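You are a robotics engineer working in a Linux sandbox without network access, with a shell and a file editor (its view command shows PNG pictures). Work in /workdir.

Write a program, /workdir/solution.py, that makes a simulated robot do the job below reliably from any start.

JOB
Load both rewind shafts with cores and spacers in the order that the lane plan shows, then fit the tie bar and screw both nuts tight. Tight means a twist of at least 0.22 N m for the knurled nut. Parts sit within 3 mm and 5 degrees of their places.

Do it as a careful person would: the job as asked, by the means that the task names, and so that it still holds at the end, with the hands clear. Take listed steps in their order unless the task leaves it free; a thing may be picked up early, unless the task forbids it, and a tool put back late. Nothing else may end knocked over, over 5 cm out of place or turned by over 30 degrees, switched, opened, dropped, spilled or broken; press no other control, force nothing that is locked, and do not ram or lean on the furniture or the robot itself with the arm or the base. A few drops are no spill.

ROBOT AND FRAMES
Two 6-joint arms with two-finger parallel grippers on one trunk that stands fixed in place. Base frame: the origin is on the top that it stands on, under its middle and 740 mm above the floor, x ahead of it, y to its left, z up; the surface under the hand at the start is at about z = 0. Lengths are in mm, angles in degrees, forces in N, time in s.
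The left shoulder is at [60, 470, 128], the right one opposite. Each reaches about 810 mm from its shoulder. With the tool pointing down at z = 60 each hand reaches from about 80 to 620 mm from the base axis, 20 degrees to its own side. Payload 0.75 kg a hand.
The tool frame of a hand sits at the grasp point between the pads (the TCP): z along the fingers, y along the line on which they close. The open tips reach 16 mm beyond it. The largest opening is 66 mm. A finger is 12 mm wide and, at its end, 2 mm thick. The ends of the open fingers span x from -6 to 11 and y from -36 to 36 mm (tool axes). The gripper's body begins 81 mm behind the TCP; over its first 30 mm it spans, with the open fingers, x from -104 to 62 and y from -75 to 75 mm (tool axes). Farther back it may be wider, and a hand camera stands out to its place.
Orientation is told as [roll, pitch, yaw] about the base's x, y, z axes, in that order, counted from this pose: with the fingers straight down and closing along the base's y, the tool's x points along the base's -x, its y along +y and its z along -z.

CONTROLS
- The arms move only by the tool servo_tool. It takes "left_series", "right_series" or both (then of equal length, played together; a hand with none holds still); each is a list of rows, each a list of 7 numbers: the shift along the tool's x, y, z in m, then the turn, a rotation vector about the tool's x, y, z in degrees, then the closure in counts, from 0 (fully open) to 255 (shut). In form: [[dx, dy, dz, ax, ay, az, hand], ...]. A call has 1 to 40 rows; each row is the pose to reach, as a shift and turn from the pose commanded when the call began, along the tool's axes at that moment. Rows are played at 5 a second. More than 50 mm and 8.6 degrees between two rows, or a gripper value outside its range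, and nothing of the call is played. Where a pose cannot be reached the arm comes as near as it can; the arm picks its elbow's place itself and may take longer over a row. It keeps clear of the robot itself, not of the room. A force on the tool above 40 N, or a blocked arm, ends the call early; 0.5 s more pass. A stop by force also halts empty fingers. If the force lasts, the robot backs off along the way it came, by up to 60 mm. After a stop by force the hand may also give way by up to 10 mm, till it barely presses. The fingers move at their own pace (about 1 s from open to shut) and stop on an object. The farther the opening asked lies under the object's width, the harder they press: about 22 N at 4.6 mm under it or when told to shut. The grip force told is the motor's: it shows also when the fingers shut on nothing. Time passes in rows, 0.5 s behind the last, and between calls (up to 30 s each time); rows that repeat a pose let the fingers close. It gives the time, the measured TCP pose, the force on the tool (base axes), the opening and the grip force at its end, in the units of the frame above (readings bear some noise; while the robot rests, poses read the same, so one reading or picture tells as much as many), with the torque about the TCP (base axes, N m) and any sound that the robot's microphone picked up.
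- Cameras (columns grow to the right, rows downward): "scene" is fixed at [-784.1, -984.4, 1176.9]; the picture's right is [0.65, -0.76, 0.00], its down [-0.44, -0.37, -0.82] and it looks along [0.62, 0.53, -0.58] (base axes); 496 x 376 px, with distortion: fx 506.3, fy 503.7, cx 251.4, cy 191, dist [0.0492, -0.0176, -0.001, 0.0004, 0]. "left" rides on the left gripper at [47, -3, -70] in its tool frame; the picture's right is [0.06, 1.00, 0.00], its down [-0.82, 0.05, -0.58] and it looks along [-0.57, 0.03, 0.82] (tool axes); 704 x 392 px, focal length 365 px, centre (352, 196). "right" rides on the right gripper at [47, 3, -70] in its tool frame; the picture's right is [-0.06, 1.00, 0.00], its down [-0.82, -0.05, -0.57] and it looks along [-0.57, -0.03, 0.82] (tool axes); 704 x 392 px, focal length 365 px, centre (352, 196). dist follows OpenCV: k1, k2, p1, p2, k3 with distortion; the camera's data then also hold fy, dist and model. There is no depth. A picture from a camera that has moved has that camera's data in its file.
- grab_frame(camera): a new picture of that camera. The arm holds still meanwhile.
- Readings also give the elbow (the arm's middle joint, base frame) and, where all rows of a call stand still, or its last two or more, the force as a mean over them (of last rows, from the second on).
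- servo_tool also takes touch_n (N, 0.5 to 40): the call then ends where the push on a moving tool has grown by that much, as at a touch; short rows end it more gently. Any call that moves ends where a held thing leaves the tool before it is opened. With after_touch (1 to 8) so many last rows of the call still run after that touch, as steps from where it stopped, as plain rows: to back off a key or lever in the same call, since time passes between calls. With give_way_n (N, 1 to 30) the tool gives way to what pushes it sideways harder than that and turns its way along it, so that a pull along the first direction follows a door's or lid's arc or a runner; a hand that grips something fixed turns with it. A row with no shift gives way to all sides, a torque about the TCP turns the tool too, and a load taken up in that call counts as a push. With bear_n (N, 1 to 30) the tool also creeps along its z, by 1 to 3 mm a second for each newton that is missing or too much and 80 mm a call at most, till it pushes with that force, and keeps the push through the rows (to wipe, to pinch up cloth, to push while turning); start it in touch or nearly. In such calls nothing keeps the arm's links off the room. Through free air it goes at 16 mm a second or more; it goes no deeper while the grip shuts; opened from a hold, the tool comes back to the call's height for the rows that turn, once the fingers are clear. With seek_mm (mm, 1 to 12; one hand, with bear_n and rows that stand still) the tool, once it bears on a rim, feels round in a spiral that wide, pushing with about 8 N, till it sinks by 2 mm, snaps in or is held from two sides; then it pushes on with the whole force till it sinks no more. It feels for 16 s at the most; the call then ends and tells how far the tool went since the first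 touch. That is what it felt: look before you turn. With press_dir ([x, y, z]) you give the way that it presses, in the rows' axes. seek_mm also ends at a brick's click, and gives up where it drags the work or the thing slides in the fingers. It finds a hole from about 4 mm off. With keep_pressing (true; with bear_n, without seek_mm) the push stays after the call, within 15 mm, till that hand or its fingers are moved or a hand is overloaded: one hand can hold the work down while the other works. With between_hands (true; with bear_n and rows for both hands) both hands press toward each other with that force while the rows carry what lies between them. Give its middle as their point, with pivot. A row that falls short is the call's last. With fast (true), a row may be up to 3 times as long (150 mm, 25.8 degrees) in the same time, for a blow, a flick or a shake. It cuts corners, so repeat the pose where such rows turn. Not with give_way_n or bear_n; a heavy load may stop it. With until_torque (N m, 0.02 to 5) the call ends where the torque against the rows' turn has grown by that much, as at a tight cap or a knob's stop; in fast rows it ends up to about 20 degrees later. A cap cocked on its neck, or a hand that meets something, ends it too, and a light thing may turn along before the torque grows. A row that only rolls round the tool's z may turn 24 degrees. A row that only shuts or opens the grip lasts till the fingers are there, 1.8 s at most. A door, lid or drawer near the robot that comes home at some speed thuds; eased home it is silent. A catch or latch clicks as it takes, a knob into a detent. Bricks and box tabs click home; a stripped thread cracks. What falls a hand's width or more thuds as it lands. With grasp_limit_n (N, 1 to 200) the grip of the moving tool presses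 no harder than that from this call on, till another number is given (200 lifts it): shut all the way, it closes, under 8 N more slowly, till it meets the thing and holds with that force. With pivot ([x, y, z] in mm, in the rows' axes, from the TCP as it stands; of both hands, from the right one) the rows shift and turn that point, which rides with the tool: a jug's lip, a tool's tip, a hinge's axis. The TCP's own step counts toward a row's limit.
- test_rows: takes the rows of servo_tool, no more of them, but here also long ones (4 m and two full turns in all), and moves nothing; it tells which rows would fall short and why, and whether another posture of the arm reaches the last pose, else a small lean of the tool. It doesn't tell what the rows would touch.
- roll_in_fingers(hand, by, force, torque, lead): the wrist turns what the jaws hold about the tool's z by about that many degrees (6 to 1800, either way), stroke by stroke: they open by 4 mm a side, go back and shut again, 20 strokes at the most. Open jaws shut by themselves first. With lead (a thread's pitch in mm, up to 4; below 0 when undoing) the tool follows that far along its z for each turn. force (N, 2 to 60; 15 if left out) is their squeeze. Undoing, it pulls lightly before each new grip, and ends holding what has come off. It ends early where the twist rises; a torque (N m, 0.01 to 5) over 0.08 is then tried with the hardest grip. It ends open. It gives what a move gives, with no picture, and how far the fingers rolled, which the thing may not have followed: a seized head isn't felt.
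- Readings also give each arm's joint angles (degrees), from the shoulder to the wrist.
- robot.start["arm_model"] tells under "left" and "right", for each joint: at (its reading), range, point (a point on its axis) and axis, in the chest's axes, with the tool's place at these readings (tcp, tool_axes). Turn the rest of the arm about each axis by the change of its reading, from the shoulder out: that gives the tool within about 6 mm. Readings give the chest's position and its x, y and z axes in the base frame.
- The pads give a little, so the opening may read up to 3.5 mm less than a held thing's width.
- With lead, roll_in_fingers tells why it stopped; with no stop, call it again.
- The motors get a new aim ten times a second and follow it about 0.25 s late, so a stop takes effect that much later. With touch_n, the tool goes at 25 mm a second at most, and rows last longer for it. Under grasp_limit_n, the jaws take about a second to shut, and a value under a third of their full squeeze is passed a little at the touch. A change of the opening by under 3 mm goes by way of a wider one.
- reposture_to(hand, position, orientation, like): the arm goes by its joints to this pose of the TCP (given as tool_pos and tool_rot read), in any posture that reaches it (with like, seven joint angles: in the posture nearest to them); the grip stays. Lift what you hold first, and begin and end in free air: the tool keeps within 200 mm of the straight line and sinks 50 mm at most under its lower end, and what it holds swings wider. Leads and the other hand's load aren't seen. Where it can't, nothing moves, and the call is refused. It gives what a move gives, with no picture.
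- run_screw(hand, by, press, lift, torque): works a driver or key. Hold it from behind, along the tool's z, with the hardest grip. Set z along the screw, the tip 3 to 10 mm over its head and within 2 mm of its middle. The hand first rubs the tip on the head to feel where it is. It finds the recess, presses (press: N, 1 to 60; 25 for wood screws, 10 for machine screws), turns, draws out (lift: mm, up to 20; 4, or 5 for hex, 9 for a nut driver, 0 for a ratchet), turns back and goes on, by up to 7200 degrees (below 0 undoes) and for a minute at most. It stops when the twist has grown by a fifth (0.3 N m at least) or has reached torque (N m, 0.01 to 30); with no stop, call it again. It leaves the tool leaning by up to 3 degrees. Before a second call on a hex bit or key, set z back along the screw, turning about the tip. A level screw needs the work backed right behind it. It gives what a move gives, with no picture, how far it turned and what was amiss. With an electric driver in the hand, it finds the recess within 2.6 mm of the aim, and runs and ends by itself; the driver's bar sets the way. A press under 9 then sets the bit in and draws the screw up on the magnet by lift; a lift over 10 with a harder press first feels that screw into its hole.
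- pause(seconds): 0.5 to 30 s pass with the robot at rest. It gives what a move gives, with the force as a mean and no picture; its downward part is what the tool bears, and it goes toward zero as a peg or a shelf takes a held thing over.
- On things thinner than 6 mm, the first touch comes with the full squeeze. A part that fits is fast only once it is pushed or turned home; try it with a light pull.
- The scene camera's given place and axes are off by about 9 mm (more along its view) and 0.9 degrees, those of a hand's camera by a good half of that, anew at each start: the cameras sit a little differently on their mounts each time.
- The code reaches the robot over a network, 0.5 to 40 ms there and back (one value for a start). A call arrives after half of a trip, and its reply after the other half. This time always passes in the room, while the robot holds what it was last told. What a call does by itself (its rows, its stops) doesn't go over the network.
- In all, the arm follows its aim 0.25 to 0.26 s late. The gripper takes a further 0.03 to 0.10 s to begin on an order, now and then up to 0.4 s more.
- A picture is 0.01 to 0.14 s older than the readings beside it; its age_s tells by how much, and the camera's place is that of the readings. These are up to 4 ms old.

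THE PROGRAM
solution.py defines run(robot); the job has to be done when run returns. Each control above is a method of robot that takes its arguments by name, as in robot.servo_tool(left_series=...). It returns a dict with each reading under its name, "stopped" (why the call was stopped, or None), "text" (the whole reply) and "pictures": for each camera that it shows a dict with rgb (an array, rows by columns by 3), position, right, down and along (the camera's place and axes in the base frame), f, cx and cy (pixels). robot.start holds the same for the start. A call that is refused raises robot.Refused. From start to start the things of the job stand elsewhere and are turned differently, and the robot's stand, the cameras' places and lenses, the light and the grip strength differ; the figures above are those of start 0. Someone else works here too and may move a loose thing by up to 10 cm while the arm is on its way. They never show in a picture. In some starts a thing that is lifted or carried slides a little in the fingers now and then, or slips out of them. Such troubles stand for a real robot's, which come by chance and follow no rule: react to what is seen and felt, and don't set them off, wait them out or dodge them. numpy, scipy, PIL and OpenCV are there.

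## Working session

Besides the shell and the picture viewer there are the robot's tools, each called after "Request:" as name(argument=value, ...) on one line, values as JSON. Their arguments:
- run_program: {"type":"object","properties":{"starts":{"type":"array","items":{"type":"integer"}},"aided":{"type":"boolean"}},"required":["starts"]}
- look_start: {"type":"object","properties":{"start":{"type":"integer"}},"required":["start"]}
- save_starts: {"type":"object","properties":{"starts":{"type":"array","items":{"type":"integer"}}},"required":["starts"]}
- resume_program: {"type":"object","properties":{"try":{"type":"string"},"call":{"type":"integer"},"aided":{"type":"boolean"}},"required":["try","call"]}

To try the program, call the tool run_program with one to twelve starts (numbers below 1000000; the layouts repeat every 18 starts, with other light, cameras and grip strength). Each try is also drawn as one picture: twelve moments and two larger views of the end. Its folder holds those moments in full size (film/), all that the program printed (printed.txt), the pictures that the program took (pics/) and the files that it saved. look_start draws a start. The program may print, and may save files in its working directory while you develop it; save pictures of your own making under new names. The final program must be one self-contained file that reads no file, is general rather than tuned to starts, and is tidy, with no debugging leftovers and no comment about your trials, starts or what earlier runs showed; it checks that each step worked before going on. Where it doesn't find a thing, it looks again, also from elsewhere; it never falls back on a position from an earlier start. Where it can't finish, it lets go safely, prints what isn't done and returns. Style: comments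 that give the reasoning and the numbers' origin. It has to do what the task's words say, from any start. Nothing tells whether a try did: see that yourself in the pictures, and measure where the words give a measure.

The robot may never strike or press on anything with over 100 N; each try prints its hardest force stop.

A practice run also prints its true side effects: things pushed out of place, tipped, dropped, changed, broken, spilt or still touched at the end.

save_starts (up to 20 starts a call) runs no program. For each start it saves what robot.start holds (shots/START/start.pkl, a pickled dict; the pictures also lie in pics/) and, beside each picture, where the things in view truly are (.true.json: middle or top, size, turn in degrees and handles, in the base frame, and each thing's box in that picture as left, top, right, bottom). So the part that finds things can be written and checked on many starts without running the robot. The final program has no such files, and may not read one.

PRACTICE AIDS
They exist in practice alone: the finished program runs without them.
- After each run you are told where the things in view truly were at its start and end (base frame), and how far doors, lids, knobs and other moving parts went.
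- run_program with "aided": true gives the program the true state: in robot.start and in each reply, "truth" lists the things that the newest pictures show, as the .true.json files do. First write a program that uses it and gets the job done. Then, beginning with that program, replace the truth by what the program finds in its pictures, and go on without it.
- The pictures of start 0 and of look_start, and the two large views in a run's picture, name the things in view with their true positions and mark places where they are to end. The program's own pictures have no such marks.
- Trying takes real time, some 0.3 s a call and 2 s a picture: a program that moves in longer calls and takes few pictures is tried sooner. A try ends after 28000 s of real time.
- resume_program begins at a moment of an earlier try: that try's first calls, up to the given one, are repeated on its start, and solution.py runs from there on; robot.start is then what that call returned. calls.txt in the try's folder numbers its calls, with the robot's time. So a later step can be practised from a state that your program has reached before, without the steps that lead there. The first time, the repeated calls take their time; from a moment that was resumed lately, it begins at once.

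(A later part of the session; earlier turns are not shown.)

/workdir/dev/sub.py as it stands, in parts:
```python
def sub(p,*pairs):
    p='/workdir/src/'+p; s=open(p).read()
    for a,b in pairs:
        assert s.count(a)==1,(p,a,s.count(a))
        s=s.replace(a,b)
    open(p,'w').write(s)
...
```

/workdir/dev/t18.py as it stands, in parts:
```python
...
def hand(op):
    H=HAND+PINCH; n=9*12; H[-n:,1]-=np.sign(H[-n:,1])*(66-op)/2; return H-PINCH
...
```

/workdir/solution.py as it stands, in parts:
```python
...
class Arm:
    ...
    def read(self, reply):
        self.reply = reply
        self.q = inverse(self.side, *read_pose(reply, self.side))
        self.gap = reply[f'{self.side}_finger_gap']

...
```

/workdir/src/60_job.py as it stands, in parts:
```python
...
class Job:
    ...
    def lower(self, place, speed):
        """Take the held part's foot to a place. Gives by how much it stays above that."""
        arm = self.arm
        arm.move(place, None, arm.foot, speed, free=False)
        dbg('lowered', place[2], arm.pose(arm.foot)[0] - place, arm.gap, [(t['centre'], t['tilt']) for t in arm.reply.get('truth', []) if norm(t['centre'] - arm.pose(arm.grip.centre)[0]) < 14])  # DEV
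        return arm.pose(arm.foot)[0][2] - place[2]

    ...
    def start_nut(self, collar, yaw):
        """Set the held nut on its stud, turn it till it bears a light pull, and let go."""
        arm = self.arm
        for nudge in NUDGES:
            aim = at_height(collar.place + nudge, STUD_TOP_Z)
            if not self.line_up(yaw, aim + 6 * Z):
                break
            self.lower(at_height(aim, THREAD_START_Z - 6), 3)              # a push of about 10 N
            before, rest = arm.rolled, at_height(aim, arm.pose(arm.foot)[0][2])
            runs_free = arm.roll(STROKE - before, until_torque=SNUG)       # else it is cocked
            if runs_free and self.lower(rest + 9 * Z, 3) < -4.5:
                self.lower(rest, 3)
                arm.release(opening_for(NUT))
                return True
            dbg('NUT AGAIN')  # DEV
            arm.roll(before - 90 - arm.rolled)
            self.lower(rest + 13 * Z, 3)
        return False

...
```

```bash
cd /workdir && cat src/30_see.py src/40_world.py
```

```text
# ---------------------------------------------------------------------------------------------
# Reading a picture
# ---------------------------------------------------------------------------------------------

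DARK = 0.42            # the black fingers stay under this share of the table's brightness
EDGE_NOISE = 0.35      # pixels
RANGE_NOISE = 0.05     # rounded edges make a ring look small from the side, and so too far away
FARTHEST_X = 620.0     # beyond this, the table lies behind the boards
# A held part's usual play in x, y, z, pitch and yaw: it mostly slides down and tips.
PLAY = np.array([1, 0.5, 4, 8, 1])

# A round thing's centre in the camera's frame, the matrix that turns a miss of that centre into
# standard deviations, and how much of the outline speaks for it.
Fit = namedtuple('Fit', 'centre weight support')
Sighting = namedtuple('Sighting', 'side q fits')
# Edge points with their outward normals, their blobs' numbers, and whether grey lies beyond them.
Edges = namedtuple('Edges', 'points normals blob on_grey')
# A held part's centre in the tool's frame, the hand's lean at which the part is level, and by
# how much the part is then turned against the hand.
Grip = namedtuple('Grip', 'centre lean skew', defaults=(0,))


def sample(image, pixels):
    pixels = np.asarray(pixels, np.float32)
    return cv2.remap(image, pixels, None, cv2.INTER_LINEAR, borderMode=cv2.BORDER_REPLICATE)


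def colour_masks(image):
    hue, sat, value = cv2.split(cv2.cvtColor(image, cv2.COLOR_RGB2HSV))
    tinted = sat * value > 0.07
    return {'brown': tinted & (hue > 18) & (hue < 42) & (sat > 0.2) & (sat < 0.7),
            'yellow': tinted & (hue > 42) & (hue < 65) & (sat > 0.28),
            'red': tinted & ((hue < 12) | (hue > 340)) & (sat > 0.28),
            'blue': tinted & (hue > 205) & (hue < 235) & (sat > 0.28),
            'green': tinted & (hue > 115) & (hue < 165) & (sat > 0.35),
            'black': (value < 0.5) & (sat * value < 0.09),
            'hole': (value < 0.38) & (sat * value < 0.09)}


def outline(image, mask):
    """A mask's edge points, to a fraction of a pixel.

    Edges against the fingers or the picture's border are not a thing's own and are left out. So
    are those of its shadow, where grey fades into a lighter grey.
    """
    mask = mask.astype(np.uint8)
    labels = cv2.connectedComponents(mask)[1]
    rows = [[0, 0, 1, 0, 0]]                      # a point on the border, so that there is one
    for contour in cv2.findContours(mask, cv2.RETR_LIST, cv2.CHAIN_APPROX_NONE)[0]:
        if len(contour) >= 16:
            x, y = contour[:, 0].T
            points = gaussian_filter1d(contour[:, 0].astype(float), 1.5, axis=0, mode='wrap')
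            along = np.roll(points, -1, axis=0) - np.roll(points, 1, axis=0) + 1e-9
            rows.append(np.c_[points, unit(along[:, ::-1] * [-1, 1]), labels[y, x]])
    points, normals, blob = np.hsplit(np.vstack(rows).astype(float), [2, 4])
    steps = np.arange(-2, 3.01, 0.5)
    colours = sample(image, points[:, None] + steps[:, None] * normals[:, None])
    light = colours ** 2                          # the lens blurs light, not grey levels
    jump = light[:, 0] - light[:, -1] + 1e-6
    share = np.einsum('ijk,ik->ij', light - light[:, -1:], jump) / (jump ** 2).sum(1)[:, None]
    points += normals * (steps[0] + 0.5 * (share.clip(0, 1).sum(1) - 0.5))[:, None]
    inside, outside = colours[:, 0], colours[:, -1]
    shadow = (np.ptp(inside, axis=1) < 0.09) & (inside.max(1) > 0.55 * outside.max(1))
    own = ((outside.max(1) > DARK) & (np.abs(inside - outside).max(1) > 0.15) & ~shadow
           & (points > 2).all(1) & (points < np.array(mask.shape[::-1]) - 3).all(1))
    return Edges(points[own], normals[own], blob[own, 0], np.ptp(outside[own], axis=1) < 0.15)


def tube_misses(rays, centre, kind):
    """By what angle (radians) rays from the origin pass outside a tube that stands along z."""
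    slope = rays[:, :2] / rays[:, 2:]
    middle = slope * centre[2] - centre[:2]
    drift = (middle * slope).sum(1)
    half = kind.height / 2
    nearest = np.clip(-drift / ((slope ** 2).sum(1) + 1e-12), -half, half)
    misses = []
    for radius, z in ((kind.outer, nearest), (kind.inner, (half - CHAMFER) * np.sign(drift))):
        point = middle + slope * z[:, None]
        reach = norm(point, axis=1)
        slant = np.hypot(1, (point * slope).sum(1) / reach)
        misses.append((reach - radius) / slant * np.abs(rays[:, 2] / (centre[2] + z)))
    outside, inside = misses[0], -misses[1]
    return np.maximum(outside, inside) if kind.inner else outside


def coverage(rays, centre):
    """The share of all directions round a centre in which there are rays."""
    middle = rays[:, :2] / rays[:, 2:] * centre[2] - centre[:2]
    return len(set(bearing(middle.T) // 15)) / 24


def rim_of(kind):
    """Points on the edges of a part's top face, from its centre, and their outward normals."""
    if kind is not HOLE:
        ways = turn(Z, np.r_[-60:61:2, 104:257:2]) @ X         # the fingers hide the rest
        return ways * kind.outer + kind.height / 2 * Z, ways
    length, width, top = BAR_HALF
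    rim = [((x, side * width, top), side * Y) for x in range(-30, 83, 4) for side in (-1, 1)]
    rim += [((length, y, top), X) for y in np.linspace(-15, 15, 24)]
    rim += [((SHAFT_PITCH / 2, 0, top) + HOLE.outer * way, -way)
            for way in turn(Z, range(0, 360, 15)) @ X]
    return np.array(rim).transpose(1, 0, 2)


class Shot:
    """A hand camera's picture, scaled so that the table is white, and the arm's joint angles."""

    def __init__(self, side, q, picture):
        self.side, self.q, self.focal = side, q, picture['f']
        self.middle = np.array([picture['cx'], picture['cy']]) - 0.5
        image = picture['rgb'].astype(np.float32)
        some = image[::4, ::4].reshape(-1, 3)
        value = some.max(1)
        pale = (np.ptp(some, axis=1) < 0.22 * value) & (value > 0.6 * np.percentile(value, 95))
        self.image = image / np.median(some[pale] if pale.any() else some, axis=0)
        self.masks = colour_masks(cv2.GaussianBlur(self.image, (0, 0), 0.7))

    def rays(self, pixels):
        return np.c_[(pixels - self.middle) / self.focal, np.ones(len(pixels))]

    def pixels(self, points):
        """Where points of the camera's frame show."""
        return points[..., :2] / np.maximum(points[..., 2:], 1) * self.focal + self.middle

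    def inside(self, pixels):
        return ((pixels > 2) & (pixels + 3 < self.image.shape[1::-1])).all(-1)

    def sightings(self, place, axes, fingers, slack):
        """The round things that stand upright on the table, seen from this camera pose.

        A thing's size tells its distance, which must agree with the table's to within the share
        `slack`. That sorts out the drawings on the boards.
        """
        found = []
        for colour, mask in self.masks.items():
            kinds = [kind for kind in ROUNDS if kind.colour == colour]
            edges = outline(self.image, mask & ~fingers)
            for blob in np.unique(edges.blob):
                points = edges.points[(edges.blob == blob) & edges.on_grey]
                fits = {kind: self.fit_upright(points, kind, place, axes, slack) for kind in kinds}
                fits = {kind: fit for kind, fit in fits.items() if fit}
                if fits:
                    found.append(Sighting(self.side, self.q, fits))
        return found

    def fit_upright(self, points, kind, place, axes, slack):
        """Fit an upright round thing to edge points. None if they are not its outline."""
        rays = self.rays(points) @ axes.T
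        enough = 16 if kind is HOLE else 32
        if len(rays) < enough or rays[:, 2].max() > -0.25:
            return None
        drop = kind.foot + kind.height / 2 - place[2]
        middle, sides, _ = cv2.minAreaRect((rays[:, :2] / rays[:, 2:] * drop).astype(np.float32))
        if (not 1.3 - slack < min(sides) / kind.outer < 2.5 + 2 * slack
                or max(sides) > 3 * min(sides) or place[0] + middle[0] > FARTHEST_X):
            return None
        hull = cv2.convexHull(points.astype(np.float32))
        on_hull = np.array([cv2.pointPolygonTest(hull, point, True) < 1.5 for point in points])
        if on_hull.sum() < enough:
            return None

        def misses(values, used):
            # The fourth value is a margin by which the whole outline seems to have grown.
            return np.r_[self.focal * tube_misses(rays[used], values[:3], kind) - values[3],
                         values[3] * np.sqrt(used.sum() / 12)]

        values, used = np.array([*middle, drop, 0]), on_hull
        for _ in range(2):
            fit = least_squares(misses, values, args=(used,), loss='soft_l1', f_scale=0.5,
                                x_scale='jac', ftol=1e-3, max_nfev=20)
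            values = fit.x
            every = misses(values, np.ones(len(rays), bool))[:-1]
            used = np.abs(every) < 1.2
            if used.sum() < enough:
                return None
        centre = values[:3]
        if (abs(centre[2] / drop - 1) > slack or coverage(rays[used], centre) < 0.55
                or np.mean(every > 2.5) > 0.08 or used.mean() < 0.45):
            return None
        # Neighbouring edge points err together: count the outline as 12 independent pieces.
        spread = np.linalg.inv(fit.jac.T @ fit.jac)[:3, :3] * used.sum() / 12
        spread += np.eye(3) * (norm(centre) / self.focal) ** 2
        spread = spread * EDGE_NOISE ** 2 + np.outer(centre, centre) * RANGE_NOISE ** 2
        weight = np.linalg.inv(np.linalg.cholesky(spread)) @ axes
        # From above, all cores have one outline. From near by, the distance tells them apart: it
        # is good to 3 mm at 100 mm, and its error grows with its square.
        off_table = (centre[2] - drop) / (3 * (drop / 100) ** 2)
        support = np.maximum(2 - every ** 2, 0).sum() / (1 + off_table ** 2) / (centre @ centre)
        return Fit(centre @ axes, weight, support)

    def fit_part(self, kind, centre, axes):
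        """How far a part lies off a pose in the camera's frame: (x, y, z, pitch, yaw), or None.

        Anything may lie behind it, so this goes by contrast: first a search for the pose with
        most of it across the outline, then a fit to the edges near that outline.
        """
        rim, normals = rim_of(kind)

        def drawn(values, rim=rim):
            turned = axes @ turn(Y, values[..., 3]) @ turn(Z, values[..., 4])
            place = (centre + values[..., :3] @ axes.T)[..., None, :]
            # Where a round part's wall faces the camera, its lower edge is the outline.
            facing = ((place @ turned + rim) * normals).sum(-1, keepdims=True) < 0
            return self.pixels(place + (rim - facing * kind.height * Z) @ turned.swapaxes(-1, -2))

        def contrast(pixels, step):
            return norm(sample(self.image, pixels + step * across)
                        - sample(self.image, pixels - step * across), axis=-1)

        along = drawn(np.zeros(5), rim + np.cross(Z, normals) / 10) - drawn(np.zeros(5))
        across = unit(along[:, ::-1] * [-1, 1])
        grid = np.mgrid[-3:3.1, -1:1.1, -6:12:0.75, -24:25:1.5, 0:1].reshape(5, -1).T
        scores = contrast(drawn(grid), 2).clip(0, 0.25).mean(1) / 0.25
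        values = grid[np.argmax(scores - 0.02 * norm(grid / PLAY, axis=1))]
        for reach in (5, 4, 3, 3, 3, 3):
            steps, pixels = np.linspace(-reach, reach, 21), drawn(values)
            found = contrast(pixels + steps[:, None, None] * across, 1)
            misses = steps @ found ** 6 / (found ** 6 + 1e-18).sum(0)
            trust = (found.max(0) > 0.07) * self.inside(pixels) / (1 + (3 * misses / reach) ** 2)
            slopes = ((drawn(values + np.diag(PLAY) / 100) - pixels) * across).sum(-1) * 100 * trust
            values = values + PLAY * np.linalg.solve(slopes @ slopes.T + 2 * np.eye(5),
                                                     slopes @ (misses * trust) - 2 * values / PLAY)
        share = np.sum(trust > 0.6) / max(self.inside(pixels).sum(), len(rim) / 2)
        dbg('fit', kind.name, values, share)  # DEV
        return values if share > 0.62 else None

    def colours_at(self, points, place, axes):
        """For each colour, whether it shows at these points, seen from this camera pose."""
        pixels = self.pixels((points - place) @ axes)
        return {colour: self.inside(pixels) & (sample(mask.astype(np.float32), pixels) > 0.5)
                for colour, mask in self.masks.items()}


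def fingertip_corners(grey):
    """The two corners at the end of each open finger, where its edges' lines cross."""
    dark = cv2.morphologyEx((grey < DARK).astype(np.uint8), cv2.MORPH_OPEN, np.ones((3, 3)))
    points, normals = outline(np.dstack([grey] * 3), dark)[:2]
    corners = []
    for inward in (1, -1):
        aside = inward * (grey.shape[1] / 2 - points[:, 0])
        near = (aside > 60) & (aside < 250) & (points[:, 1] > 90) & (points[:, 1] < 280)
        tip = points[near][np.argmin(0.6 * aside[near] + points[near, 1])]
        near &= norm(points - tip, axis=1) < 90
        facing = bearing([inward * normals[:, 0], normals[:, 1]])
        lines = []
        for low, high in ((-130, -90), (-35, 0), (10, 45)):     # far edge, end, near edge
            edge = points[near & (facing > low) & (facing < high)].astype(np.float32)
            if len(edge) < 5:
                return None
            dx, dy, x, y = cv2.fitLine(edge, cv2.DIST_HUBER, 0.3, 0.01, 0.01).ravel()
            lines.append([dy, -dx, dx * y - dy * x])
        crossings = np.cross(lines[:2], lines[1:])
        corners.extend(crossings[:, :2] / crossings[:, 2:])
    return np.array(corners)


# ---------------------------------------------------------------------------------------------
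# What is known of the table
# ---------------------------------------------------------------------------------------------

# The corners of the open fingertips in the tool's frame, in the order of `fingertip_corners`.
FINGERTIPS = np.array([[x, y, 16.3] for y in (-33, 33) for x in (8.7, -1.7)])

# A loose part, the yaws at which a hand can grip it, and the round things that it is known by.
Part = namedtuple('Part', 'kind place yaws things')
# Something in the way: a box turned by `yaw`, grown sideways by `radius`, from the table to `top`.
Block = namedtuple('Block', 'place radius top half yaw', defaults=((0, 0), 0))


def lengthwise(a, b):
    yaw = bearing(a.place - b.place)
    return yaw, yaw + 180


def distance(block, points):
    flat = np.abs((points[..., :2] - block.place) @ turn(Z, block.yaw)[:2, :2]) - block.half
    return np.maximum(norm(np.maximum(flat, 0), axis=-1) - block.radius, points[..., 2] - block.top)


class Thing:
    """A round thing at one place. Once it has been moved, it is a new Thing."""

    def __init__(self):
        self.place, self.kind, self.there = np.zeros(2), None, True
        self.sightings, self.support = [], Counter()

    def add(self, seen, place):
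        """The kind is the one whose outline has most support over all sightings."""
        self.sightings.append(seen)
        self.place = self.place + (place - self.place) / len(self.sightings)
        self.support.update({kind: fit.support for kind, fit in seen.fits.items()})
        self.kind = max(self.support, key=self.support.get)

    @property
    def centre(self):
        return at_height(self.place, self.kind.foot + self.kind.height / 2)


class World:
    """The things on the table and both arms' errors, fitted together to all sightings."""

    def __init__(self, start):
        self.errors, self.fingers, self.fingertips, self.things = {}, {}, {}, []
        self.collars, self.fitted = {}, []         # `fitted` holds blocks for the bar and the nuts
        for side in SIDES:
            place, axes = read_pose(start, side)
            picture = start['pictures'][side]
            view = np.column_stack([picture[name] for name in ('right', 'down', 'along')])
            self.errors[side] = ArmErrors(side, (picture['position'] - place) @ axes, axes.T @ view)

    def camera(self, shot):
        return self.errors[shot.side].camera(shot.q)

    def present(self, kind=None):
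        return [thing for thing in self.things if thing.there and kind in (None, thing.kind)]

    def calibrate(self, shots):
        """Find the things and the arms' errors from the survey's pictures."""
        for side in SIDES:
            own = [shot for shot in shots if shot.side == side]
            # What is dark in nearly all pictures is a finger.
            grey = np.percentile([shot.image.mean(2) for shot in own], 85, axis=0)
            self.fingers[side] = cv2.dilate((grey < 0.5).astype(np.uint8), np.ones((3, 3))) > 0
            corners = fingertip_corners(grey.astype(np.float32))
            if corners is not None:
                self.fingertips[side] = own[0].rays(corners)[:, :2]
        # At first the places are off by centimetres, and only the things' known heights are
        # used. Then sightings are joined, ever more strictly as the fit gets better.
        for slack, distances in ((0.3, (0, 35, 20)), (0.1, (12, 8))):
            seen = [one for shot in shots for one in self.sightings(shot, slack)]
            for within in distances:
                self.things = []
                for one in seen:
                    self.join(one, within)
                self.adjust()
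        self.things = [thing for thing in self.things if len(thing.sightings) > 1]
        pairs = self.pairs(*COLLARS.values())
        self.collars = dict(zip(COLLARS, pairs[0])) if pairs else {}

    def pairs(self, first, second):
        """Pairs of things as far apart as the shafts, the best seen first."""
        pairs = [(a, b) for a in self.present(first) for b in self.present(second)
                 if abs(norm(a.place - b.place) - SHAFT_PITCH) < 3]
        return sorted(pairs, key=lambda pair: -min(len(thing.sightings) for thing in pair))

    def parts(self, kind):
        """The loose parts of a kind. If no core seems of this height, those that nearly do."""
        if kind is HOLE:
            return [Part(kind, (a.place + b.place) / 2, lengthwise(a, b), (a, b))
                    for a, b in self.pairs(HOLE, HOLE)]
        things = self.present(kind) or [thing for thing in self.present()
                                        if thing.support[kind] > 0.5 * thing.support[thing.kind]]
        return [Part(kind, thing.place, ALL_ROUND, (thing,)) for thing in things]

    def take_in(self, shot):
        """Add what a picture taken with the hand open shows. Gives the things seen."""
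        seen = []
        for one in self.sightings(shot):
            kind, place = self.locate(one)
            if kind in COLLARS.values() or distance(self.plate(), at_height(place, 0)) > 12:
                seen.append(self.join(one, 3))
        # Where two things overlap, the less well seen one comes from a half hidden outline.
        false = {a for a, b in itertools.permutations(self.present(), 2)
                 if norm(a.place - b.place) < a.kind.outer + b.kind.outer - 5
                 and a.support[a.kind] < b.support[b.kind] and a not in self.collars.values()}
        self.things = [thing for thing in self.things if thing not in false]
        self.adjust()
        return [thing for thing in seen if thing not in false]

    def forget(self, things):
        """These are no longer there, but their sightings still tell of the arms' errors."""
        for thing in things:
            thing.there = thing in self.collars.values()

    def sightings(self, shot, slack=0.1):
        return shot.sightings(*self.camera(shot), self.fingers[shot.side], slack)

    def locate(self, seen):
        """What a sighting most likely shows, and where on the table."""
        kind = max(seen.fits, key=lambda kind: seen.fits[kind].support)
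        camera, axes = self.camera(seen)
        ray = axes @ seen.fits[kind].centre
        return kind, (camera + ray * (kind.foot + kind.height / 2 - camera[2]) / ray[2])[:2]

    def join(self, seen, within):
        """Add a sighting to the thing that it shows, or to a new one."""
        kind, place = self.locate(seen)
        near = [thing for thing in self.present()
                if norm(thing.place - place) < within and thing.kind.outer == kind.outer
                and thing.kind.colour == kind.colour]
        if not near:
            near = [Thing()]
            self.things += near
        near[0].add(seen, place)
        return near[0]

    def adjust(self):
        """Gauss-Newton on both arms' errors and all places, with little weight on outliers."""
        size = len(ArmErrors.SPREAD)
        kinds = [thing.kind for thing in self.things]
        centres = np.array([thing.centre for thing in self.things])
        prior = np.r_[np.tile(ArmErrors.SPREAD ** -2.0, 2), np.full(2 * len(centres), 1e-6)]
        for limit in (30, 10, 5, 3, 3, 3):
            normal, pull = np.diag(prior), np.zeros(len(prior))
            for number, side in enumerate(SIDES):
                own, errors = slice(number * size, (number + 1) * size), self.errors[side]
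                rows = [(i, seen.q, *seen.fits[kinds[i]][:2]) for i, thing in enumerate(self.things)
                        for seen in thing.sightings if seen.side == side and kinds[i] in seen.fits]
                if not rows:
                    raise Trouble(f'the {side} camera shows none of the parts')
                which, q, measured, weights = map(np.array, zip(*rows))

                def misses(errors, shift=0):
                    camera, axes = errors.camera(q)
                    expected = np.einsum('ni,nij->nj', centres[which] + shift - camera, axes)
                    return np.vstack([np.einsum('nij,nj->ni', weights, expected - measured),
                                      self.fingertip_misses(errors)])

                now = misses(errors)
                slopes = np.zeros((*now.shape, len(normal)))
                slopes[..., own] = np.stack([misses(errors.changed(step)) - now
                                             for step in np.eye(size) / 100], axis=-1) * 100
                for k, shift in enumerate((X, Y)):
                    slopes[range(len(which)), :, 2 * size + 2 * which + k] = (
                        misses(errors, shift) - now)[:len(which)]
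                trust = 1 / np.hypot(1, norm(now, axis=1, keepdims=True) / limit)
                slopes = (slopes * trust[..., None]).reshape(now.size, -1)
                normal += slopes.T @ slopes
                pull += slopes.T @ (now * trust).ravel()
                pull[own] += errors.values / ArmErrors.SPREAD ** 2
                self.last = getattr(self, 'last', {}); self.last[side] = (which, now)  # DEV
            step = -np.linalg.solve(normal, pull)
            self.normal = normal  # DEV
            for side, change in zip(SIDES, step[:2 * size].reshape(2, -1)):
                self.errors[side] = self.errors[side].changed(change)
            centres[:, :2] += step[2 * size:].reshape(-1, 2)
        for thing, centre in zip(self.things, centres):
            thing.place = centre[:2]

    def fingertip_misses(self, errors):
        """The fingertips tie the camera to the tool. They show to about 0.002 radians."""
        if errors.side not in self.fingertips:
            return np.zeros((0, 3))
        tips = (FINGERTIPS - errors.mount[0]) @ errors.mount[1]
        misses = tips[:, :2] / tips[:, 2:] - self.fingertips[errors.side]
        return np.c_[misses / 0.002, np.zeros(len(tips))]

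    def plate(self):
        a, b = self.collars.values()
        return Block((a.place + b.place) / 2, 0, PLATE_Z, PLATE_HALF, lengthwise(a, b)[0])

    def blocks(self, but=()):
        """All that a hand must keep off, but for these things."""
        mast = Block((0, 0), 50, 130), Block((-15, 0), 35, 600)
        blocks = [self.plate(), *self.fitted, *mast]
        for side in SIDES:
            blocks += [Block(SHOULDER[side][:2], 112, 20), Block(SHOULDER[side][:2], 85, 170)]
        for collar in self.collars.values():
            blocks += [Block(collar.place, 26, SHAFT_TOP_Z), Block(collar.place, 10, STUD_TOP_Z)]
        for bar in self.parts(HOLE):
            if bar.things[0] not in but:
                blocks.append(Block(bar.place, 0, HOLE.foot, BAR_HALF[:2], bar.yaws[0]))
        return blocks + [Block(thing.place, thing.kind.outer, thing.kind.foot + thing.kind.height)
                         for thing in self.present() if thing not in but]


def find_header(world, shots):
    """The middle of the lane plan's green "SHAFT A" field, and the yaw that faces the board."""
    best, found = 60, None
    for shot in shots:
        place, axes = world.camera(shot)
        edges = outline(shot.image, shot.masks['green'])
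        for blob in np.unique(edges.blob):
            rays = shot.rays(edges.points[edges.blob == blob]) @ axes.T
            flat = place[:2] + rays[:, :2] / rays[:, 2:] * (HEADER_Z - place[2])
            middle, sides, angle = cv2.minAreaRect(flat.astype(np.float32))
            miss = abs(max(sides) - HEADER_WIDTH - 10)       # the slanting view adds some length
            if miss < best and 25 < min(sides) < 70 and rays[:, 2].max() < 0:
                yaw = wrapped(angle + 90 * (sides[0] > sides[1]), 180)
                best, found = miss, (at_height(middle, HEADER_Z), yaw)
    return found


def read_lanes(shot, camera, header, yaw):
    """The rings of each shaft from the bottom up. None unless both columns fill their shafts."""
    _, left, up = (turn(Z, yaw) @ turn(Y, BOARD_LEAN)).T
    rise, aside = np.mgrid[5:215, -60:61:2]
    names = ['brown', *SPACERS]
    lanes = {}
    for name, column in (('A', 0), ('B', -COLUMN_PITCH)):
        shown = shot.colours_at(header + rise[..., None] * up + (column + aside[..., None]) * left,
                                *camera)
        shares = np.array([shown[colour].mean(1) for colour in names])
        rows = np.flatnonzero(shares.max(0) > 0.15)
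        lanes[name] = []
        for colour, field in itertools.groupby(rows, key=lambda row: shares[:, row].argmax()):
            height = (np.ptp(list(field)) + 1) / PLAN_SCALE
            if height > 8:
                lanes[name].append(SPACERS.get(names[colour])
                                   or CORES[min(CORES, key=lambda h: abs(h - height))])
                dbg(name, names[colour], height)  # DEV
        if abs(sum(ring.height for ring in lanes[name]) - (SHAFT_TOP_Z - SEAT_Z)) > 2:
            return None
    return lanes
```

```bash
cd /workdir && ls runs | tail -20 && cat dev/ev.sh && for d in runs/026_* runs/027_*; do echo $d; grep -B1 -h "TIGHT" $d/out.txt | head -0; grep "stroke" $d/out.txt | awk '{print $3}' | tr '\n' ' '; echo; done
```

```text
025_start34
025_start39
026_start11
026_start21
026_start29
026_start3
026_start34
026_start39
027_start41
027_start42
027_start43
027_start44
027_start45
027_start46
027_start47
027_start48
027_start49
027_start50
027_start51
027_start52
#!/bin/bash
for d in /workdir/runs/$1*; do echo "== $(basename $d) $(tail -1 $d/out.txt | cut -c1-60)"; grep -E "STOPPED|SLIPPED|TIPPED|AGAIN|NO LINE|NOT THERE|put down|Trouble|Error|fit .* 0\.[0-5][0-9]*$|fit .* 0\.6[0-2]?$" $d/out.txt | grep -v "torque grew" | cut -c1-${2:-150}; done
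runs/026_start11
stroke stroke stroke stroke stroke stroke stroke stroke stroke stroke stroke stroke stroke stroke 
runs/026_start21
stroke stroke stroke stroke stroke stroke stroke stroke stroke stroke stroke stroke stroke stroke 
runs/026_start29
stroke stroke stroke stroke stroke stroke stroke stroke stroke stroke stroke stroke stroke stroke 
runs/026_start3
stroke stroke stroke stroke stroke stroke stroke stroke stroke stroke stroke stroke stroke stroke 
runs/026_start34
stroke stroke stroke stroke stroke stroke stroke stroke stroke stroke stroke stroke stroke stroke 
runs/026_start39
stroke stroke stroke stroke stroke stroke stroke stroke stroke stroke stroke stroke stroke stroke 
runs/027_start41
stroke stroke stroke stroke stroke stroke stroke stroke stroke stroke stroke stroke stroke stroke 
runs/027_start42
stroke stroke stroke stroke stroke stroke stroke stroke stroke stroke stroke stroke stroke stroke 
runs/027_start43
stroke stroke stroke stroke stroke stroke stroke stroke stroke stroke stroke stroke stroke stroke 
runs/027_start44
stroke stroke stroke stroke stroke stroke stroke stroke stroke stroke stroke stroke stroke stroke 
runs/027_start45
stroke stroke stroke stroke stroke stroke stroke stroke stroke stroke stroke stroke stroke stroke 
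runs/027_start46
stroke stroke stroke stroke stroke stroke stroke stroke stroke stroke stroke stroke stroke stroke 
runs/027_start47
stroke stroke stroke stroke stroke stroke stroke stroke stroke stroke stroke stroke stroke stroke 
runs/027_start48
stroke stroke stroke stroke stroke stroke stroke stroke stroke stroke stroke stroke stroke stroke 
runs/027_start49
stroke stroke stroke stroke stroke stroke stroke stroke stroke stroke stroke stroke stroke stroke 
runs/027_start50
stroke stroke stroke stroke stroke stroke stroke stroke stroke stroke stroke stroke stroke stroke 
runs/027_start51
stroke stroke stroke stroke stroke stroke stroke stroke stroke stroke stroke stroke stroke stroke 
runs/027_start52
stroke stroke stroke stroke stroke stroke stroke stroke stroke stroke stroke stroke stroke stroke 
```

```bash
cd /workdir && for d in runs/026_* runs/027_*; do echo $d; sed -n '/STEP nut A/,$p' $d/out.txt | grep -E "lowered|NUT AGAIN|SLIPPED|fit nut" | cut -c1-150; done | head -230
```

```text
runs/026_start11
[279 564s] fit nut [ 0.72  0.07 -0.61  1.61 -0.02] 0.9
[281 566s] fit nut [ 0.05  0.   -0.1  -0.29  0.  ] 0.88
[282 569s] lowered 0.0 [ 0.27  0.47 -0.3 ] 34.6 [([230.0, 27.0, 9.0], 0)]
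[298 606s] fit nut [ 0.72  0.12 -0.67  1.61 -0.02] 0.9
[300 608s] fit nut [ 1.47  0.57  4.06 22.14 -0.08] 0.43
[301 610s] lowered 140.5 [0.27 0.02 3.27] 35.0 [([364.0, 38.0, 153.0], 0)]
[303 615s] lowered 152.77 [-0.23  0.12 -9.39] 35.0 [([364.0, 38.0, 152.0], 0)]
[304 617s] lowered 143.77 [-0.28  0.09 -0.48] 35.0 [([364.0, 38.0, 152.0], 0)]
[395 781s] fit nut [ 1.15 -0.07  0.37  1.54 -0.05] 0.96
[397 783s] fit nut [ 0.21  0.01 -0.23 -0.35  0.  ] 0.95
[398 786s] lowered 0.0 [-0.88  1.64  0.14] 34.6 [([228.0, -72.0, 9.0], 2)]
[410 809s] fit nut [ 0.46 -0.11 -0.69  0.54  0.  ] 0.82
[412 812s] fit nut [ 1.83  0.14  2.49 19.1  -0.05] 0.38
[413 814s] lowered 140.5 [-0.02  0.04  3.44] 34.6 [([364.0, -78.0, 153.0], 0)]
[415 818s] lowered 152.94 [-0.27 -0.71 -9.22] 34.6 [([364.0, -78.0, 152.0], 0)]
[416 820s] lowered 143.94 [-0.34 -0.67 -0.23] 34.6 [([364.0, -78.0, 152.0], 0)]
runs/026_start21
[317 638s] fit nut [ 1.    0.07 -0.3   1.63 -0.01] 0.86
[321 643s] fit nut [ 0.15 -0.04 -0.29 -0.63 -0.01] 0.66
[322 647s] lowered 140.5 [ 0.1  -0.    3.06] 35.0 [([364.0, 38.0, 153.0], 0)]
[324 651s] lowered 152.56 [-0.41  0.41 -9.52] 35.0 [([364.0, 38.0, 152.0], 0)]
[325 653s] lowered 143.56 [-0.45  0.44 -0.66] 35.0 [([364.0, 38.0, 152.0], 0)]
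[416 820s] fit nut [ 0.72  0.01 -0.63  1.05  0.01] 0.9
[418 822s] fit nut [ 0.1  -0.02 -0.24 -0.83 -0.01] 0.87
[419 826s] lowered 0.0 [-0.2   0.48  0.48] 34.2 [([226.0, -74.0, 10.0], 1)]
[434 858s] fit nut [ 1.07 -0.16 -0.44  1.11  0.02] 0.71
[439 864s] fit nut [ 1.8   0.24  2.38 18.21 -0.07] 0.41
[440 867s] lowered 140.5 [0.45 0.2  3.53] 35.0 [([364.0, -78.0, 153.0], 0)]
[442 871s] lowered 153.03 [-0.61 -1.16 -9.33] 35.0 [([364.0, -78.0, 152.0], 0)]
[443 873s] lowered 144.03 [-0.68 -1.13 -0.41] 35.0 [([364.0, -78.0, 152.0], 0)]
runs/026_start29
[340 656s] fit nut [ 1.19  0.   -0.66  2.41 -0.01] 0.92
[342 659s] fit nut [ 0.08 -0.01 -0.18 -0.6   0.  ] 0.89
[343 662s] lowered 0.0 [ 1.38 -0.47  0.71] 34.7 [([230.0, 26.0, 10.0], 2)]
[359 698s] fit nut [ 0.97  0.   -0.87  1.25 -0.01] 0.9
[361 700s] fit nut [ 0.18 -0.02 -0.29 -0.74 -0.  ] 0.77
[362 702s] lowered 140.5 [ 0.32 -0.38  3.13] 34.7 [([364.0, 38.0, 153.0], 0)]
[364 707s] lowered 152.63 [-0.29  0.36 -9.58] 34.7 [([364.0, 38.0, 152.0], 0)]
[365 709s] lowered 143.63 [-0.34  0.33 -0.57] 34.7 [([364.0, 38.0, 152.0], 0)]
[442 860s] fit nut [ 1.36  0.02  0.28  2.1  -0.11] 0.83
[444 862s] fit nut [ 0.38 -0.   -0.36 -0.47  0.02] 0.88
[445 865s] lowered 0.0 [0.44 0.07 0.29] 34.7 [([230.0, -74.0, 9.0], 2)]
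[460 892s] fit nut [ 0.6  -0.04 -0.69  1.92  0.02] 0.86
[463 896s] fit nut [ 2.7  -0.29  0.86 16.48  0.01] 0.42
[464 899s] lowered 140.5 [0.07 0.12 3.4 ] 34.7 [([364.0, -78.0, 153.0], 0)]
[466 903s] lowered 152.9 [-0.17 -0.37 -9.39] 34.7 [([364.0, -78.0, 152.0], 0)]
[467 905s] lowered 143.9 [-0.17 -0.4  -0.39] 34.7 [([364.0, -78.0, 152.0], 0)]
runs/026_start3
[322 650s] fit nut [ 1.03  0.04  0.06  1.5  -0.01] 0.7
[325 654s] fit nut [ 2.49 -0.08 -0.27 11.43  0.06] 0.38
[326 657s] lowered 140.5 [0.12 0.03 3.38] 34.9 [([364.0, 38.0, 153.0], 0)]
[328 661s] lowered 152.88 [-0.27  0.21 -9.49] 34.9 [([364.0, 38.0, 152.0], 0)]
[329 663s] lowered 143.88 [-0.29  0.25 -0.49] 34.9 [([364.0, 38.0, 152.0], 0)]
[413 819s] fit nut [ 0.28 -0.12 -0.62  1.28 -0.01] 0.83
[415 822s] fit nut [ 0.13 -0.01 -0.25 -0.84  0.  ] 0.79
[416 825s] lowered 0.0 [ 0.63 -0.41 -0.85] 34.2 [([227.0, -75.0, 9.0], 1)]
[429 855s] fit nut [ 0.42 -0.07 -0.96  0.94  0.01] 0.8
[432 859s] fit nut [ 1.9   0.08  1.95 17.41 -0.  ] 0.49
[433 862s] lowered 140.5 [-0.03 -0.01  3.32] 34.9 [([364.0, -78.0, 153.0], 0)]
[435 866s] lowered 152.82 [-0.49 -1.   -9.38] 34.7 [([364.0, -78.0, 152.0], 0)]
[436 868s] lowered 143.82 [-0.63 -1.07 -0.41] 34.7 [([364.0, -78.0, 152.0], 0)]
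runs/026_start34
[306 598s] fit nut [ 0.87 -0.06 -0.57  1.31 -0.01] 0.91
[308 600s] fit nut [ 0.13 -0.04 -0.28 -0.69 -0.01] 0.78
[309 604s] lowered 140.5 [0.29 0.3  3.29] 34.9 [([364.0, -12.0, 153.0], 0)]
[311 608s] lowered 152.79 [ 0.11  0.62 -8.9 ] 34.6 [([364.0, -12.0, 152.0], 0)]
[312 610s] lowered 143.79 [0.06 0.64 0.01] 34.6 [([364.0, -12.0, 152.0], 0)]
[396 765s] fit nut [ 1.08  0.07 -0.18  1.41  0.01] 0.94
[398 767s] fit nut [ 0.24  0.01 -0.2  -0.33 -0.  ] 0.93
[399 771s] lowered 0.0 [0.32 0.12 0.82] 34.6 [([232.0, -127.0, 10.0], 2)]
[415 804s] fit nut [ 1.15 -0.04 -0.81  0.94 -0.  ] 0.77
[422 812s] fit nut [ 0.1   0.   -0.2  -0.53  0.  ] 0.72
[423 816s] lowered 140.5 [0.22 0.69 3.46] 33.8 [([364.0, -128.0, 153.0], 0)]
[425 822s] lowered 152.96 [-0.61 -0.22 -9.53] 33.8 [([364.0, -128.0, 152.0], 0)]
[426 825s] lowered 143.96 [-0.56 -0.24 -0.62] 33.8 [([364.0, -128.0, 152.0], 0)]
runs/026_start39
[326 655s] fit nut [ 0.86  0.04 -0.71  1.53 -0.  ] 0.91
[331 662s] fit nut [ 0.21 -0.05 -0.38 -0.81 -0.01] 0.78
[332 665s] lowered 140.5 [ 0.06 -0.45  3.97] 34.8 [([364.0, 38.0, 154.0], 1)]
[334 669s] lowered 153.47 [-0.18 -0.38  1.84] 34.8 [([364.0, 38.0, 165.0], 0)]
[334 669s] NUT AGAIN
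[336 675s] lowered 157.47 [-0.81 -0.16  1.44] 34.8 [([362.0, 38.0, 169.0], 1)]
[337 675s] fit nut [ 0.14  0.02 -0.09 -0.49 -0.01] 0.76
[339 679s] fit nut [ 0.02 -0.01 -0.03 -0.13 -0.  ] 0.82
[340 682s] lowered 140.5 [-0.31  0.6   4.78] 34.8 [([363.0, 39.0, 155.0], 1)]
[342 687s] lowered 154.28 [0.14 0.17 1.81] 34.1 [([363.0, 39.0, 166.0], 2)]
[342 687s] NUT AGAIN
[344 692s] lowered 158.28 [-0.79 -0.36  4.29] 34.1 [([364.0, 39.0, 172.0], 2)]
[345 692s] fit nut [ 1.85 -0.15  0.1   2.49  0.  ] 0.7
[347 696s] fit nut [ 0.01  0.07 -0.29  2.46 -0.01] 0.82
[348 696s] fit nut [ 0.02  0.01 -0.02  0.03 -0.  ] 0.82
[349 701s] lowered 140.5 [1.02 0.63 5.37] 33.8 [([366.0, 39.0, 155.0], 2)]
[351 705s] lowered 154.87 [-0.73  0.96  0.77] 33.8 [([364.0, 39.0, 165.0], 4)]
[351 705s] NUT AGAIN
[353 710s] lowered 158.87 [-1.04  1.51  2.41] 33.8 [([364.0, 40.0, 171.0], 3)]
[354 710s] fit nut [ 0.19 -0.05 -0.25 -0.41 -0.01] 0.74
[357 716s] fit nut [-0.08  0.01  0.15  0.34  0.  ] 0.82
[358 720s] lowered 140.5 [1.5  0.27 4.57] 33.8 [([364.0, 38.0, 155.0], 1)]
[360 724s] SLIPPED nut 0.0 [371.43  34.99 166.09]
[442 879s] fit nut [ 1.48 -0.11 -0.86  2.    0.  ] 0.93
[445 882s] fit nut [ 0.22 -0.01 -0.35 -0.91 -0.  ] 0.9
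[446 886s] lowered 0.0 [ 0.06  0.56 -1.2 ] 34.1 [([226.0, -74.0, 9.0], 1)]
[464 922s] fit nut [ 2.6  -0.62  0.35 19.39 -0.02] 0.41
[468 927s] fit nut [ 2.68 -0.55  0.2  19.21 -0.01] 0.41
[469 930s] lowered 140.5 [-0.32 -0.12  4.33] 34.8 [([364.0, -78.0, 153.0], 0)]
[471 934s] lowered 153.83 [-0.48 -0.34 -9.19] 34.8 [([364.0, -78.0, 152.0], 0)]
[472 936s] lowered 144.83 [-0.19 -0.21 -0.34] 34.8 [([364.0, -78.0, 152.0], 0)]
runs/027_start41
[335 639s] fit nut [ 0.76  0.03 -0.78  1.82  0.03] 0.83
[337 642s] fit nut [ 0.1   0.02 -0.23 -0.79 -0.01] 0.79
[338 644s] lowered 138.5 [0.18 0.04 5.13] 33.9 [([364.0, -62.0, 153.0], 0)]
[340 648s] lowered 152.63 [-0.06 -0.35 -9.53] 33.9 [([364.0, -62.0, 152.0], 0)]
[341 650s] lowered 143.63 [-0.07 -0.43 -0.45] 33.9 [([364.0, -62.0, 152.0], 0)]
[419 806s] fit nut [ 0.45 -0.02 -0.35  1.29  0.01] 0.86
[421 809s] fit nut [ 0.01  0.01 -0.02 -0.1  -0.  ] 0.89
[422 812s] lowered 0.0 [-0.47 -0.51  0.04] 34.3 [([228.0, -77.0, 9.0], 1)]
[437 845s] fit nut [ 0.91 -0.06 -0.91  1.65  0.  ] 0.81
[440 849s] fit nut [ 2.51  0.07  1.25 17.06 -0.13] 0.33
[441 852s] lowered 138.5 [ 0.12 -0.17  5.52] 34.6 [([364.0, -178.0, 153.0], 0)]
[443 858s] lowered 153.02 [-0.45 -1.16 -5.98] 33.9 [([364.0, -178.0, 152.0], 0)]
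[444 861s] lowered 144.02 [-0.57 -1.29  3.51] 33.9 [([364.0, -178.0, 152.0], 0)]
runs/027_start42
[290 576s] fit nut [ 0.67  0.12 -1.2   1.11  0.01] 0.76
[294 580s] fit nut [ 2.59  0.45  0.45 17.21 -0.02] 0.38
[295 584s] lowered 138.5 [ 0.62 -0.65  4.98] 34.8 [([364.0, 88.0, 153.0], 0)]
[297 588s] lowered 152.48 [-0.34  0.05 -9.45] 34.8 [([364.0, 88.0, 152.0], 0)]
[298 591s] lowered 143.48 [-0.41  0.09 -0.57] 34.8 [([364.0, 88.0, 152.0], 0)]
[377 740s] fit nut [ 0.67  0.05 -0.44  1.07  0.03] 0.78
[381 745s] fit nut [ 2.06 -0.07  1.95 17.44 -0.07] 0.34
[382 748s] lowered 138.5 [ 0.03 -0.27  5.61] 34.1 [([364.0, -28.0, 153.0], 0)]
[384 752s] lowered 153.11 [ 0.02 -0.36 -9.11] 34.1 [([364.0, -28.0, 152.0], 0)]
[385 754s] lowered 144.11 [ 0.01 -0.4  -0.11] 34.1 [([364.0, -28.0, 152.0], 0)]
[427 860s] SLIPPED nut 28.9 [354.18 -14.16 149.6 ]
runs/027_start43
[277 572s] fit nut [ 0.31  0.01 -1.08 -0.19 -0.  ] 0.78
[279 574s] fit nut [ 1.94 -0.05  1.98 19.37  0.06] 0.34
[280 577s] lowered 138.5 [ 0.35 -0.36  4.93] 33.8 [([364.0, 38.0, 153.0], 0)]
[282 581s] lowered 152.43 [-0.29  0.15 -9.47] 33.8 [([364.0, 38.0, 152.0], 0)]
[283 583s] lowered 143.43 [-0.33  0.26 -0.44] 33.8 [([364.0, 38.0, 152.0], 0)]
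[367 739s] fit nut [ 0.85 -0.16 -1.44 -0.03  0.  ] 0.73
[372 746s] fit nut [ 1.99  0.16  1.71 16.92 -0.06] 0.41
[373 748s] lowered 138.5 [0.45 0.41 4.93] 33.9 [([364.0, -78.0, 153.0], 0)]
[375 753s] lowered 152.43 [-0.24 -0.66 -9.57] 33.8 [([364.0, -78.0, 152.0], 0)]
[376 754s] lowered 143.43 [-0.26 -0.78 -0.59] 33.8 [([364.0, -78.0, 152.0], 0)]
runs/027_start44
[315 610s] fit nut [ 0.66 -0.01 -0.76  1.34 -0.01] 0.89
[317 612s] fit nut [ 1.49  0.6   4.07 21.65 -0.09] 0.4
[318 616s] lowered 138.5 [ 0.21 -0.36  5.37] 33.9 [([364.0, 138.0, 153.0], 0)]
[320 622s] lowered 152.87 [-1.11  0.38 -6.32] 33.8 [([364.0, 138.0, 152.0], 0)]
[321 626s] lowered 143.87 [-1.11  0.38  2.68] 33.8 [([364.0, 138.0, 152.0], 0)]
[397 778s] fit nut [ 1.    0.01 -0.44  1.86  0.  ] 0.92
[399 780s] fit nut [ 0.07  0.01 -0.13 -0.37 -0.  ] 0.9
[400 783s] lowered 0.0 [-0.68 -1.09  0.07] 34.1 [([227.0, 28.0, 9.0], 2)]
[418 820s] fit nut [ 0.61  0.16 -0.31  2.27  0.06] 0.83
[427 831s] fit nut [ 0.54 -0.04 -0.43 -2.24  0.01] 0.78
[430 834s] fit nut [ 0.05 -0.01 -0.08 -0.2  -0.  ] 0.77
[431 838s] lowered 138.5 [1.51 0.03 8.68] 33.8 [([365.0, 23.0, 157.0], 2)]
[433 842s] lowered 156.18 [0.06 0.66 6.2 ] 33.8 [([364.0, 23.0, 172.0], 1)]
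[433 842s] NUT AGAIN
[435 848s] lowered 160.18 [-0.14  1.11  6.65] 33.8 [([363.0, 23.0, 176.0], 1)]
[436 848s] fit nut [-0.15 -0.04 -0.19 -2.19 -0.01] 0.62
[440 855s] fit nut [0.16 0.03 0.26 2.58 0.01] 0.79
[442 856s] fit nut [ 0.05 -0.   -0.1  -0.32 -0.  ] 0.77
[443 859s] lowered 138.5 [ 0.71 -0.61  4.83] 33.8 [([364.0, 22.0, 153.0], 0)]
[445 865s] lowered 152.33 [-0.44 -0.13 -8.94] 33.8 [([364.0, 22.0, 152.0], 0)]
[446 867s] lowered 143.33 [-0.48 -0.05  0.  ] 33.8 [([364.0, 22.0, 152.0], 0)]
runs/027_start45
[292 575s] fit nut [ 0.76  0.1  -0.59  1.06 -0.02] 0.88
[298 582s] fit nut [ 0.14 -0.09 -0.21 -0.26 -0.  ] 0.8
[299 585s] lowered 138.5 [ 0.06 -0.24  5.05] 34.7 [([364.0, 38.0, 153.0], 0)]
[301 590s] lowered 152.55 [-0.22 -0.1  -9.08] 34.7 [([364.0, 38.0, 152.0], 0)]
[302 591s] lowered 143.55 [-0.38  0.15 -0.22] 34.7 [([364.0, 38.0, 152.0], 0)]
[373 732s] fit nut [ 0.27 -0.07 -0.99 -0.01 -0.  ] 0.72
[375 734s] fit nut [ 1.99 -0.1   1.25 16.34  0.14] 0.36
[376 737s] lowered 138.5 [0.53 0.26 5.22] 34.7 [([364.0, -78.0, 153.0], 0)]
[378 741s] lowered 152.72 [ 0.13 -0.55 -9.52] 34.7 [([364.0, -78.0, 152.0], 0)]
[379 743s] lowered 143.72 [ 0.06 -0.66 -0.53] 34.7 [([364.0, -78.0, 152.0], 0)]
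runs/027_start46
[393 740s] fit nut [ 0.88  0.07 -0.74  1.94  0.  ] 0.94
[397 745s] fit nut [ 0.11 -0.02 -0.2  -0.55 -0.  ] 0.78
[398 749s] lowered 138.5 [0.16 0.06 5.17] 33.8 [([314.0, 88.0, 153.0], 0)]
[400 755s] lowered 152.67 [-0.64  0.18 -6.5 ] 33.8 [([314.0, 88.0, 152.0], 0)]
[401 759s] lowered 143.67 [-0.64  0.28  2.6 ] 33.8 [([314.0, 88.0, 152.0], 0)]
[487 919s] fit nut [ 0.88 -0.1  -1.57  1.34  0.02] 0.83
[491 924s] fit nut [ 2.59 -0.73  1.29 17.62  0.04] 0.39
[492 927s] lowered 138.5 [0.33 0.29 4.63] 35.0 [([314.0, -28.0, 153.0], 0)]
[494 932s] lowered 152.13 [-0.04 -0.12 -9.22] 35.0 [([314.0, -28.0, 152.0], 0)]
[495 934s] lowered 143.13 [-0.05 -0.11 -0.4 ] 35.0 [([314.0, -28.0, 152.0], 0)]
runs/027_start47
[306 599s] fit nut [ 0.78  0.11 -0.27  1.85 -0.03] 0.92
[308 601s] fit nut [ 0.02 -0.02 -0.07 -0.28  0.  ] 0.88
[309 604s] lowered 0.0 [ 0.56 -0.25  0.44] 34.4 [([230.0, 26.0, 9.0], 2)]
[329 645s] fit nut [ 0.29  0.08 -0.4   2.07 -0.02] 0.83
[335 653s] fit nut [ 0.16 -0.04 -0.31 -0.8  -0.01] 0.72
[336 657s] lowered 138.5 [ 0.23 -0.12  5.1 ] 34.9 [([364.0, 38.0, 153.0], 0)]
[338 662s] lowered 152.6 [-0.42  0.31 -9.28] 34.9 [([364.0, 38.0, 152.0], 0)]
[339 664s] lowered 143.6 [-0.51  0.29 -0.37] 34.9 [([364.0, 38.0, 152.0], 0)]
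[433 837s] fit nut [ 1.56 -0.02  0.51  2.12 -0.08] 0.93
[435 839s] fit nut [ 0.4   0.   -0.39 -0.59  0.01] 0.92
[436 841s] lowered 0.0 [0.03 0.26 0.25] 34.7 [([229.0, -74.0, 9.0], 2)]
[449 865s] fit nut [-0.22 -0.02 -0.93  0.83  0.  ] 0.78
[451 868s] fit nut [ 1.7   0.23  2.72 19.32 -0.08] 0.37
[452 870s] lowered 138.5 [0.4  0.14 5.47] 34.7 [([364.0, -78.0, 153.0], 0)]
[454 874s] lowered 152.97 [-0.01 -0.54 -9.46] 34.4 [([364.0, -78.0, 152.0], 0)]
[455 876s] lowered 143.97 [-0.11 -0.43 -0.47] 34.4 [([364.0, -78.0, 152.0], 0)]
runs/027_start48
[320 638s] fit nut [ 1.11 -0.02 -0.67  0.91  0.  ] 0.84
[322 640s] fit nut [ 0.16 -0.   -0.28 -0.66 -0.  ] 0.75
[323 643s] lowered 138.5 [0.78 0.71 4.86] 34.9 [([364.0, -62.0, 153.0], 0)]
[325 648s] lowered 152.36 [ 0.37 -0.47 -6.67] 34.6 [([364.0, -62.0, 152.0], 0)]
[326 650s] lowered 143.36 [ 0.4  -0.38  2.13] 34.2 [([364.0, -62.0, 152.0], 0)]
[407 798s] fit nut [ 1.73 -0.07 -0.8   0.94  0.02] 0.87
[410 801s] fit nut [ 0.2   0.02 -0.41 -1.24  0.  ] 0.8
[411 801s] fit nut [ 1.79  0.07  2.36 19.36  0.02] 0.37
[412 805s] lowered 138.5 [0.39 0.2  4.49] 34.9 [([364.0, -178.0, 153.0], 0)]
[414 811s] lowered 151.99 [-0.45 -1.22 -6.03] 34.9 [([364.0, -178.0, 152.0], 0)]
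[415 815s] lowered 142.99 [-0.49 -1.2   2.87] 34.9 [([364.0, -178.0, 152.0], 0)]
runs/027_start49
[292 592s] fit nut [-0.88  0.07 -0.67  2.07  0.01] 0.81
[294 594s] fit nut [ 0.08  0.02 -0.16 -0.4  -0.  ] 0.81
[295 597s] lowered 0.0 [ 1.18 -0.09 -0.52] 34.0 [([184.0, 96.0, 9.0], 2)]
[313 634s] fit nut [ 0.97  0.18 -0.35  1.84  0.03] 0.9
[316 638s] fit nut [ 0.1   0.   -0.16 -0.38 -0.01] 0.67
[317 642s] lowered 138.5 [-0.03 -0.43  4.99] 34.8 [([314.0, 88.0, 153.0], 0)]
[319 648s] lowered 152.49 [-1.68  0.77 -4.  ] 34.8 [([314.0, 88.0, 152.0], 0)]
[319 648s] NUT AGAIN
[321 652s] lowered 156.49 [0.14 0.7  0.1 ] 34.8 [([313.0, 88.0, 160.0], 1)]
[322 652s] fit nut [-0.97 -0.11 -5.93  0.31 -0.05] 0.87
[324 656s] fit nut [ 0.27  0.03  5.87 24.34  0.01] 0.38
```

```bash
cd /workdir && grep -h -B1 "NUT AGAIN" runs/0[12]*/out.txt | grep lowered | cut -c1-120; echo; for d in runs/026_* runs/027_*; do grep -B12 "TIGHT" $d/out.txt | grep stroke | awk '{print $4}' | tr '\n' ' '; done
```

```text
[488 823s] lowered 153.5 [40.3  -3.68  1.98] 34.0 []
[664 1099s] lowered 153.5 [0.06 0.51 1.19] 34.0 [([365.0, -55.0, 160.0], 2)]
[885 1448s] lowered 153.5 [-1.25 -1.78 -4.7 ] 30.9 []
[895 1468s] lowered 153.5 [-1.78 -2.33 -4.42] 30.9 []
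[906 1490s] lowered 153.5 [-1.63  0.18  0.01] 30.6 [([363.0, -73.0, 155.0], 36)]
[560 989s] lowered 153.5 [ 0.32  2.04 -1.47] 33.9 [([364.0, -77.0, 162.0], 3)]
[455 801s] lowered 153.97 [-0.28 -1.75 -5.5 ] 34.8 [([314.0, -128.0, 152.0], 0)]
[438 810s] lowered 156.21 [0.83 0.27 3.2 ] 34.9 [([365.0, -26.0, 167.0], 1)]
[334 669s] lowered 153.47 [-0.18 -0.38  1.84] 34.8 [([364.0, 38.0, 165.0], 0)]
[342 687s] lowered 154.28 [0.14 0.17 1.81] 34.1 [([363.0, 39.0, 166.0], 2)]
[351 705s] lowered 154.87 [-0.73  0.96  0.77] 33.8 [([364.0, 39.0, 165.0], 4)]
[433 842s] lowered 156.18 [0.06 0.66 6.2 ] 33.8 [([364.0, 23.0, 172.0], 1)]
[319 648s] lowered 152.49 [-1.68  0.77 -4.  ] 34.8 [([314.0, 88.0, 152.0], 0)]

138.07 136.79 136.07 135.85 136.78 136.04 136.79 136.04 136.79 135.99 136.79 136.07 136.78 135.89 138.07 136.79 136.02 136.79 136.06 136.8 136.0 136.78 135.85 136.78 135.94 138.07 136.79 135.88 138.07 136.79 136.07 138.06 136.78 136.07 136.67 138.08 136.79 136.09 138.07 136.79 136.04 138.08 136.79 136.07 136.78 135.99 136.78 136.03 138.08 136.79 136.14 135.89 135.91 136.8 136.07 136.8 136.09 138.08 136.8 135.98 138.07 136.79 136.08 138.06 136.78 135.91 136.79 135.93 138.07 136.78 136.09 136.79 135.87 136.78 136.07 138.07 136.79 135.96 135.97 136.78 136.14 
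```

```bash
cd /workdir && cp -r src dev/src_027 && python3 - <<'E'
exec(open('dev/sub.py').read())
sub('60_job.py',("""            if runs_free and self.lower(rest + 9 * Z, 3) < -4.5:
""","""            # A loose nut comes up with the hand. One that has caught holds the soft arm back.
            if runs_free and self.lower(rest + 8 * Z, 3) < -3:
"""))
E
python3 dev/lint.py; dev/build.sh final; grep -n "dbg\|DEV\|truth\|pickle\|open(" solution.py
```

```text
unknown attrs {'SPREAD'}
unknown names set()
unused ['run', '__init__', '_']
long []
1467 solution.py
```

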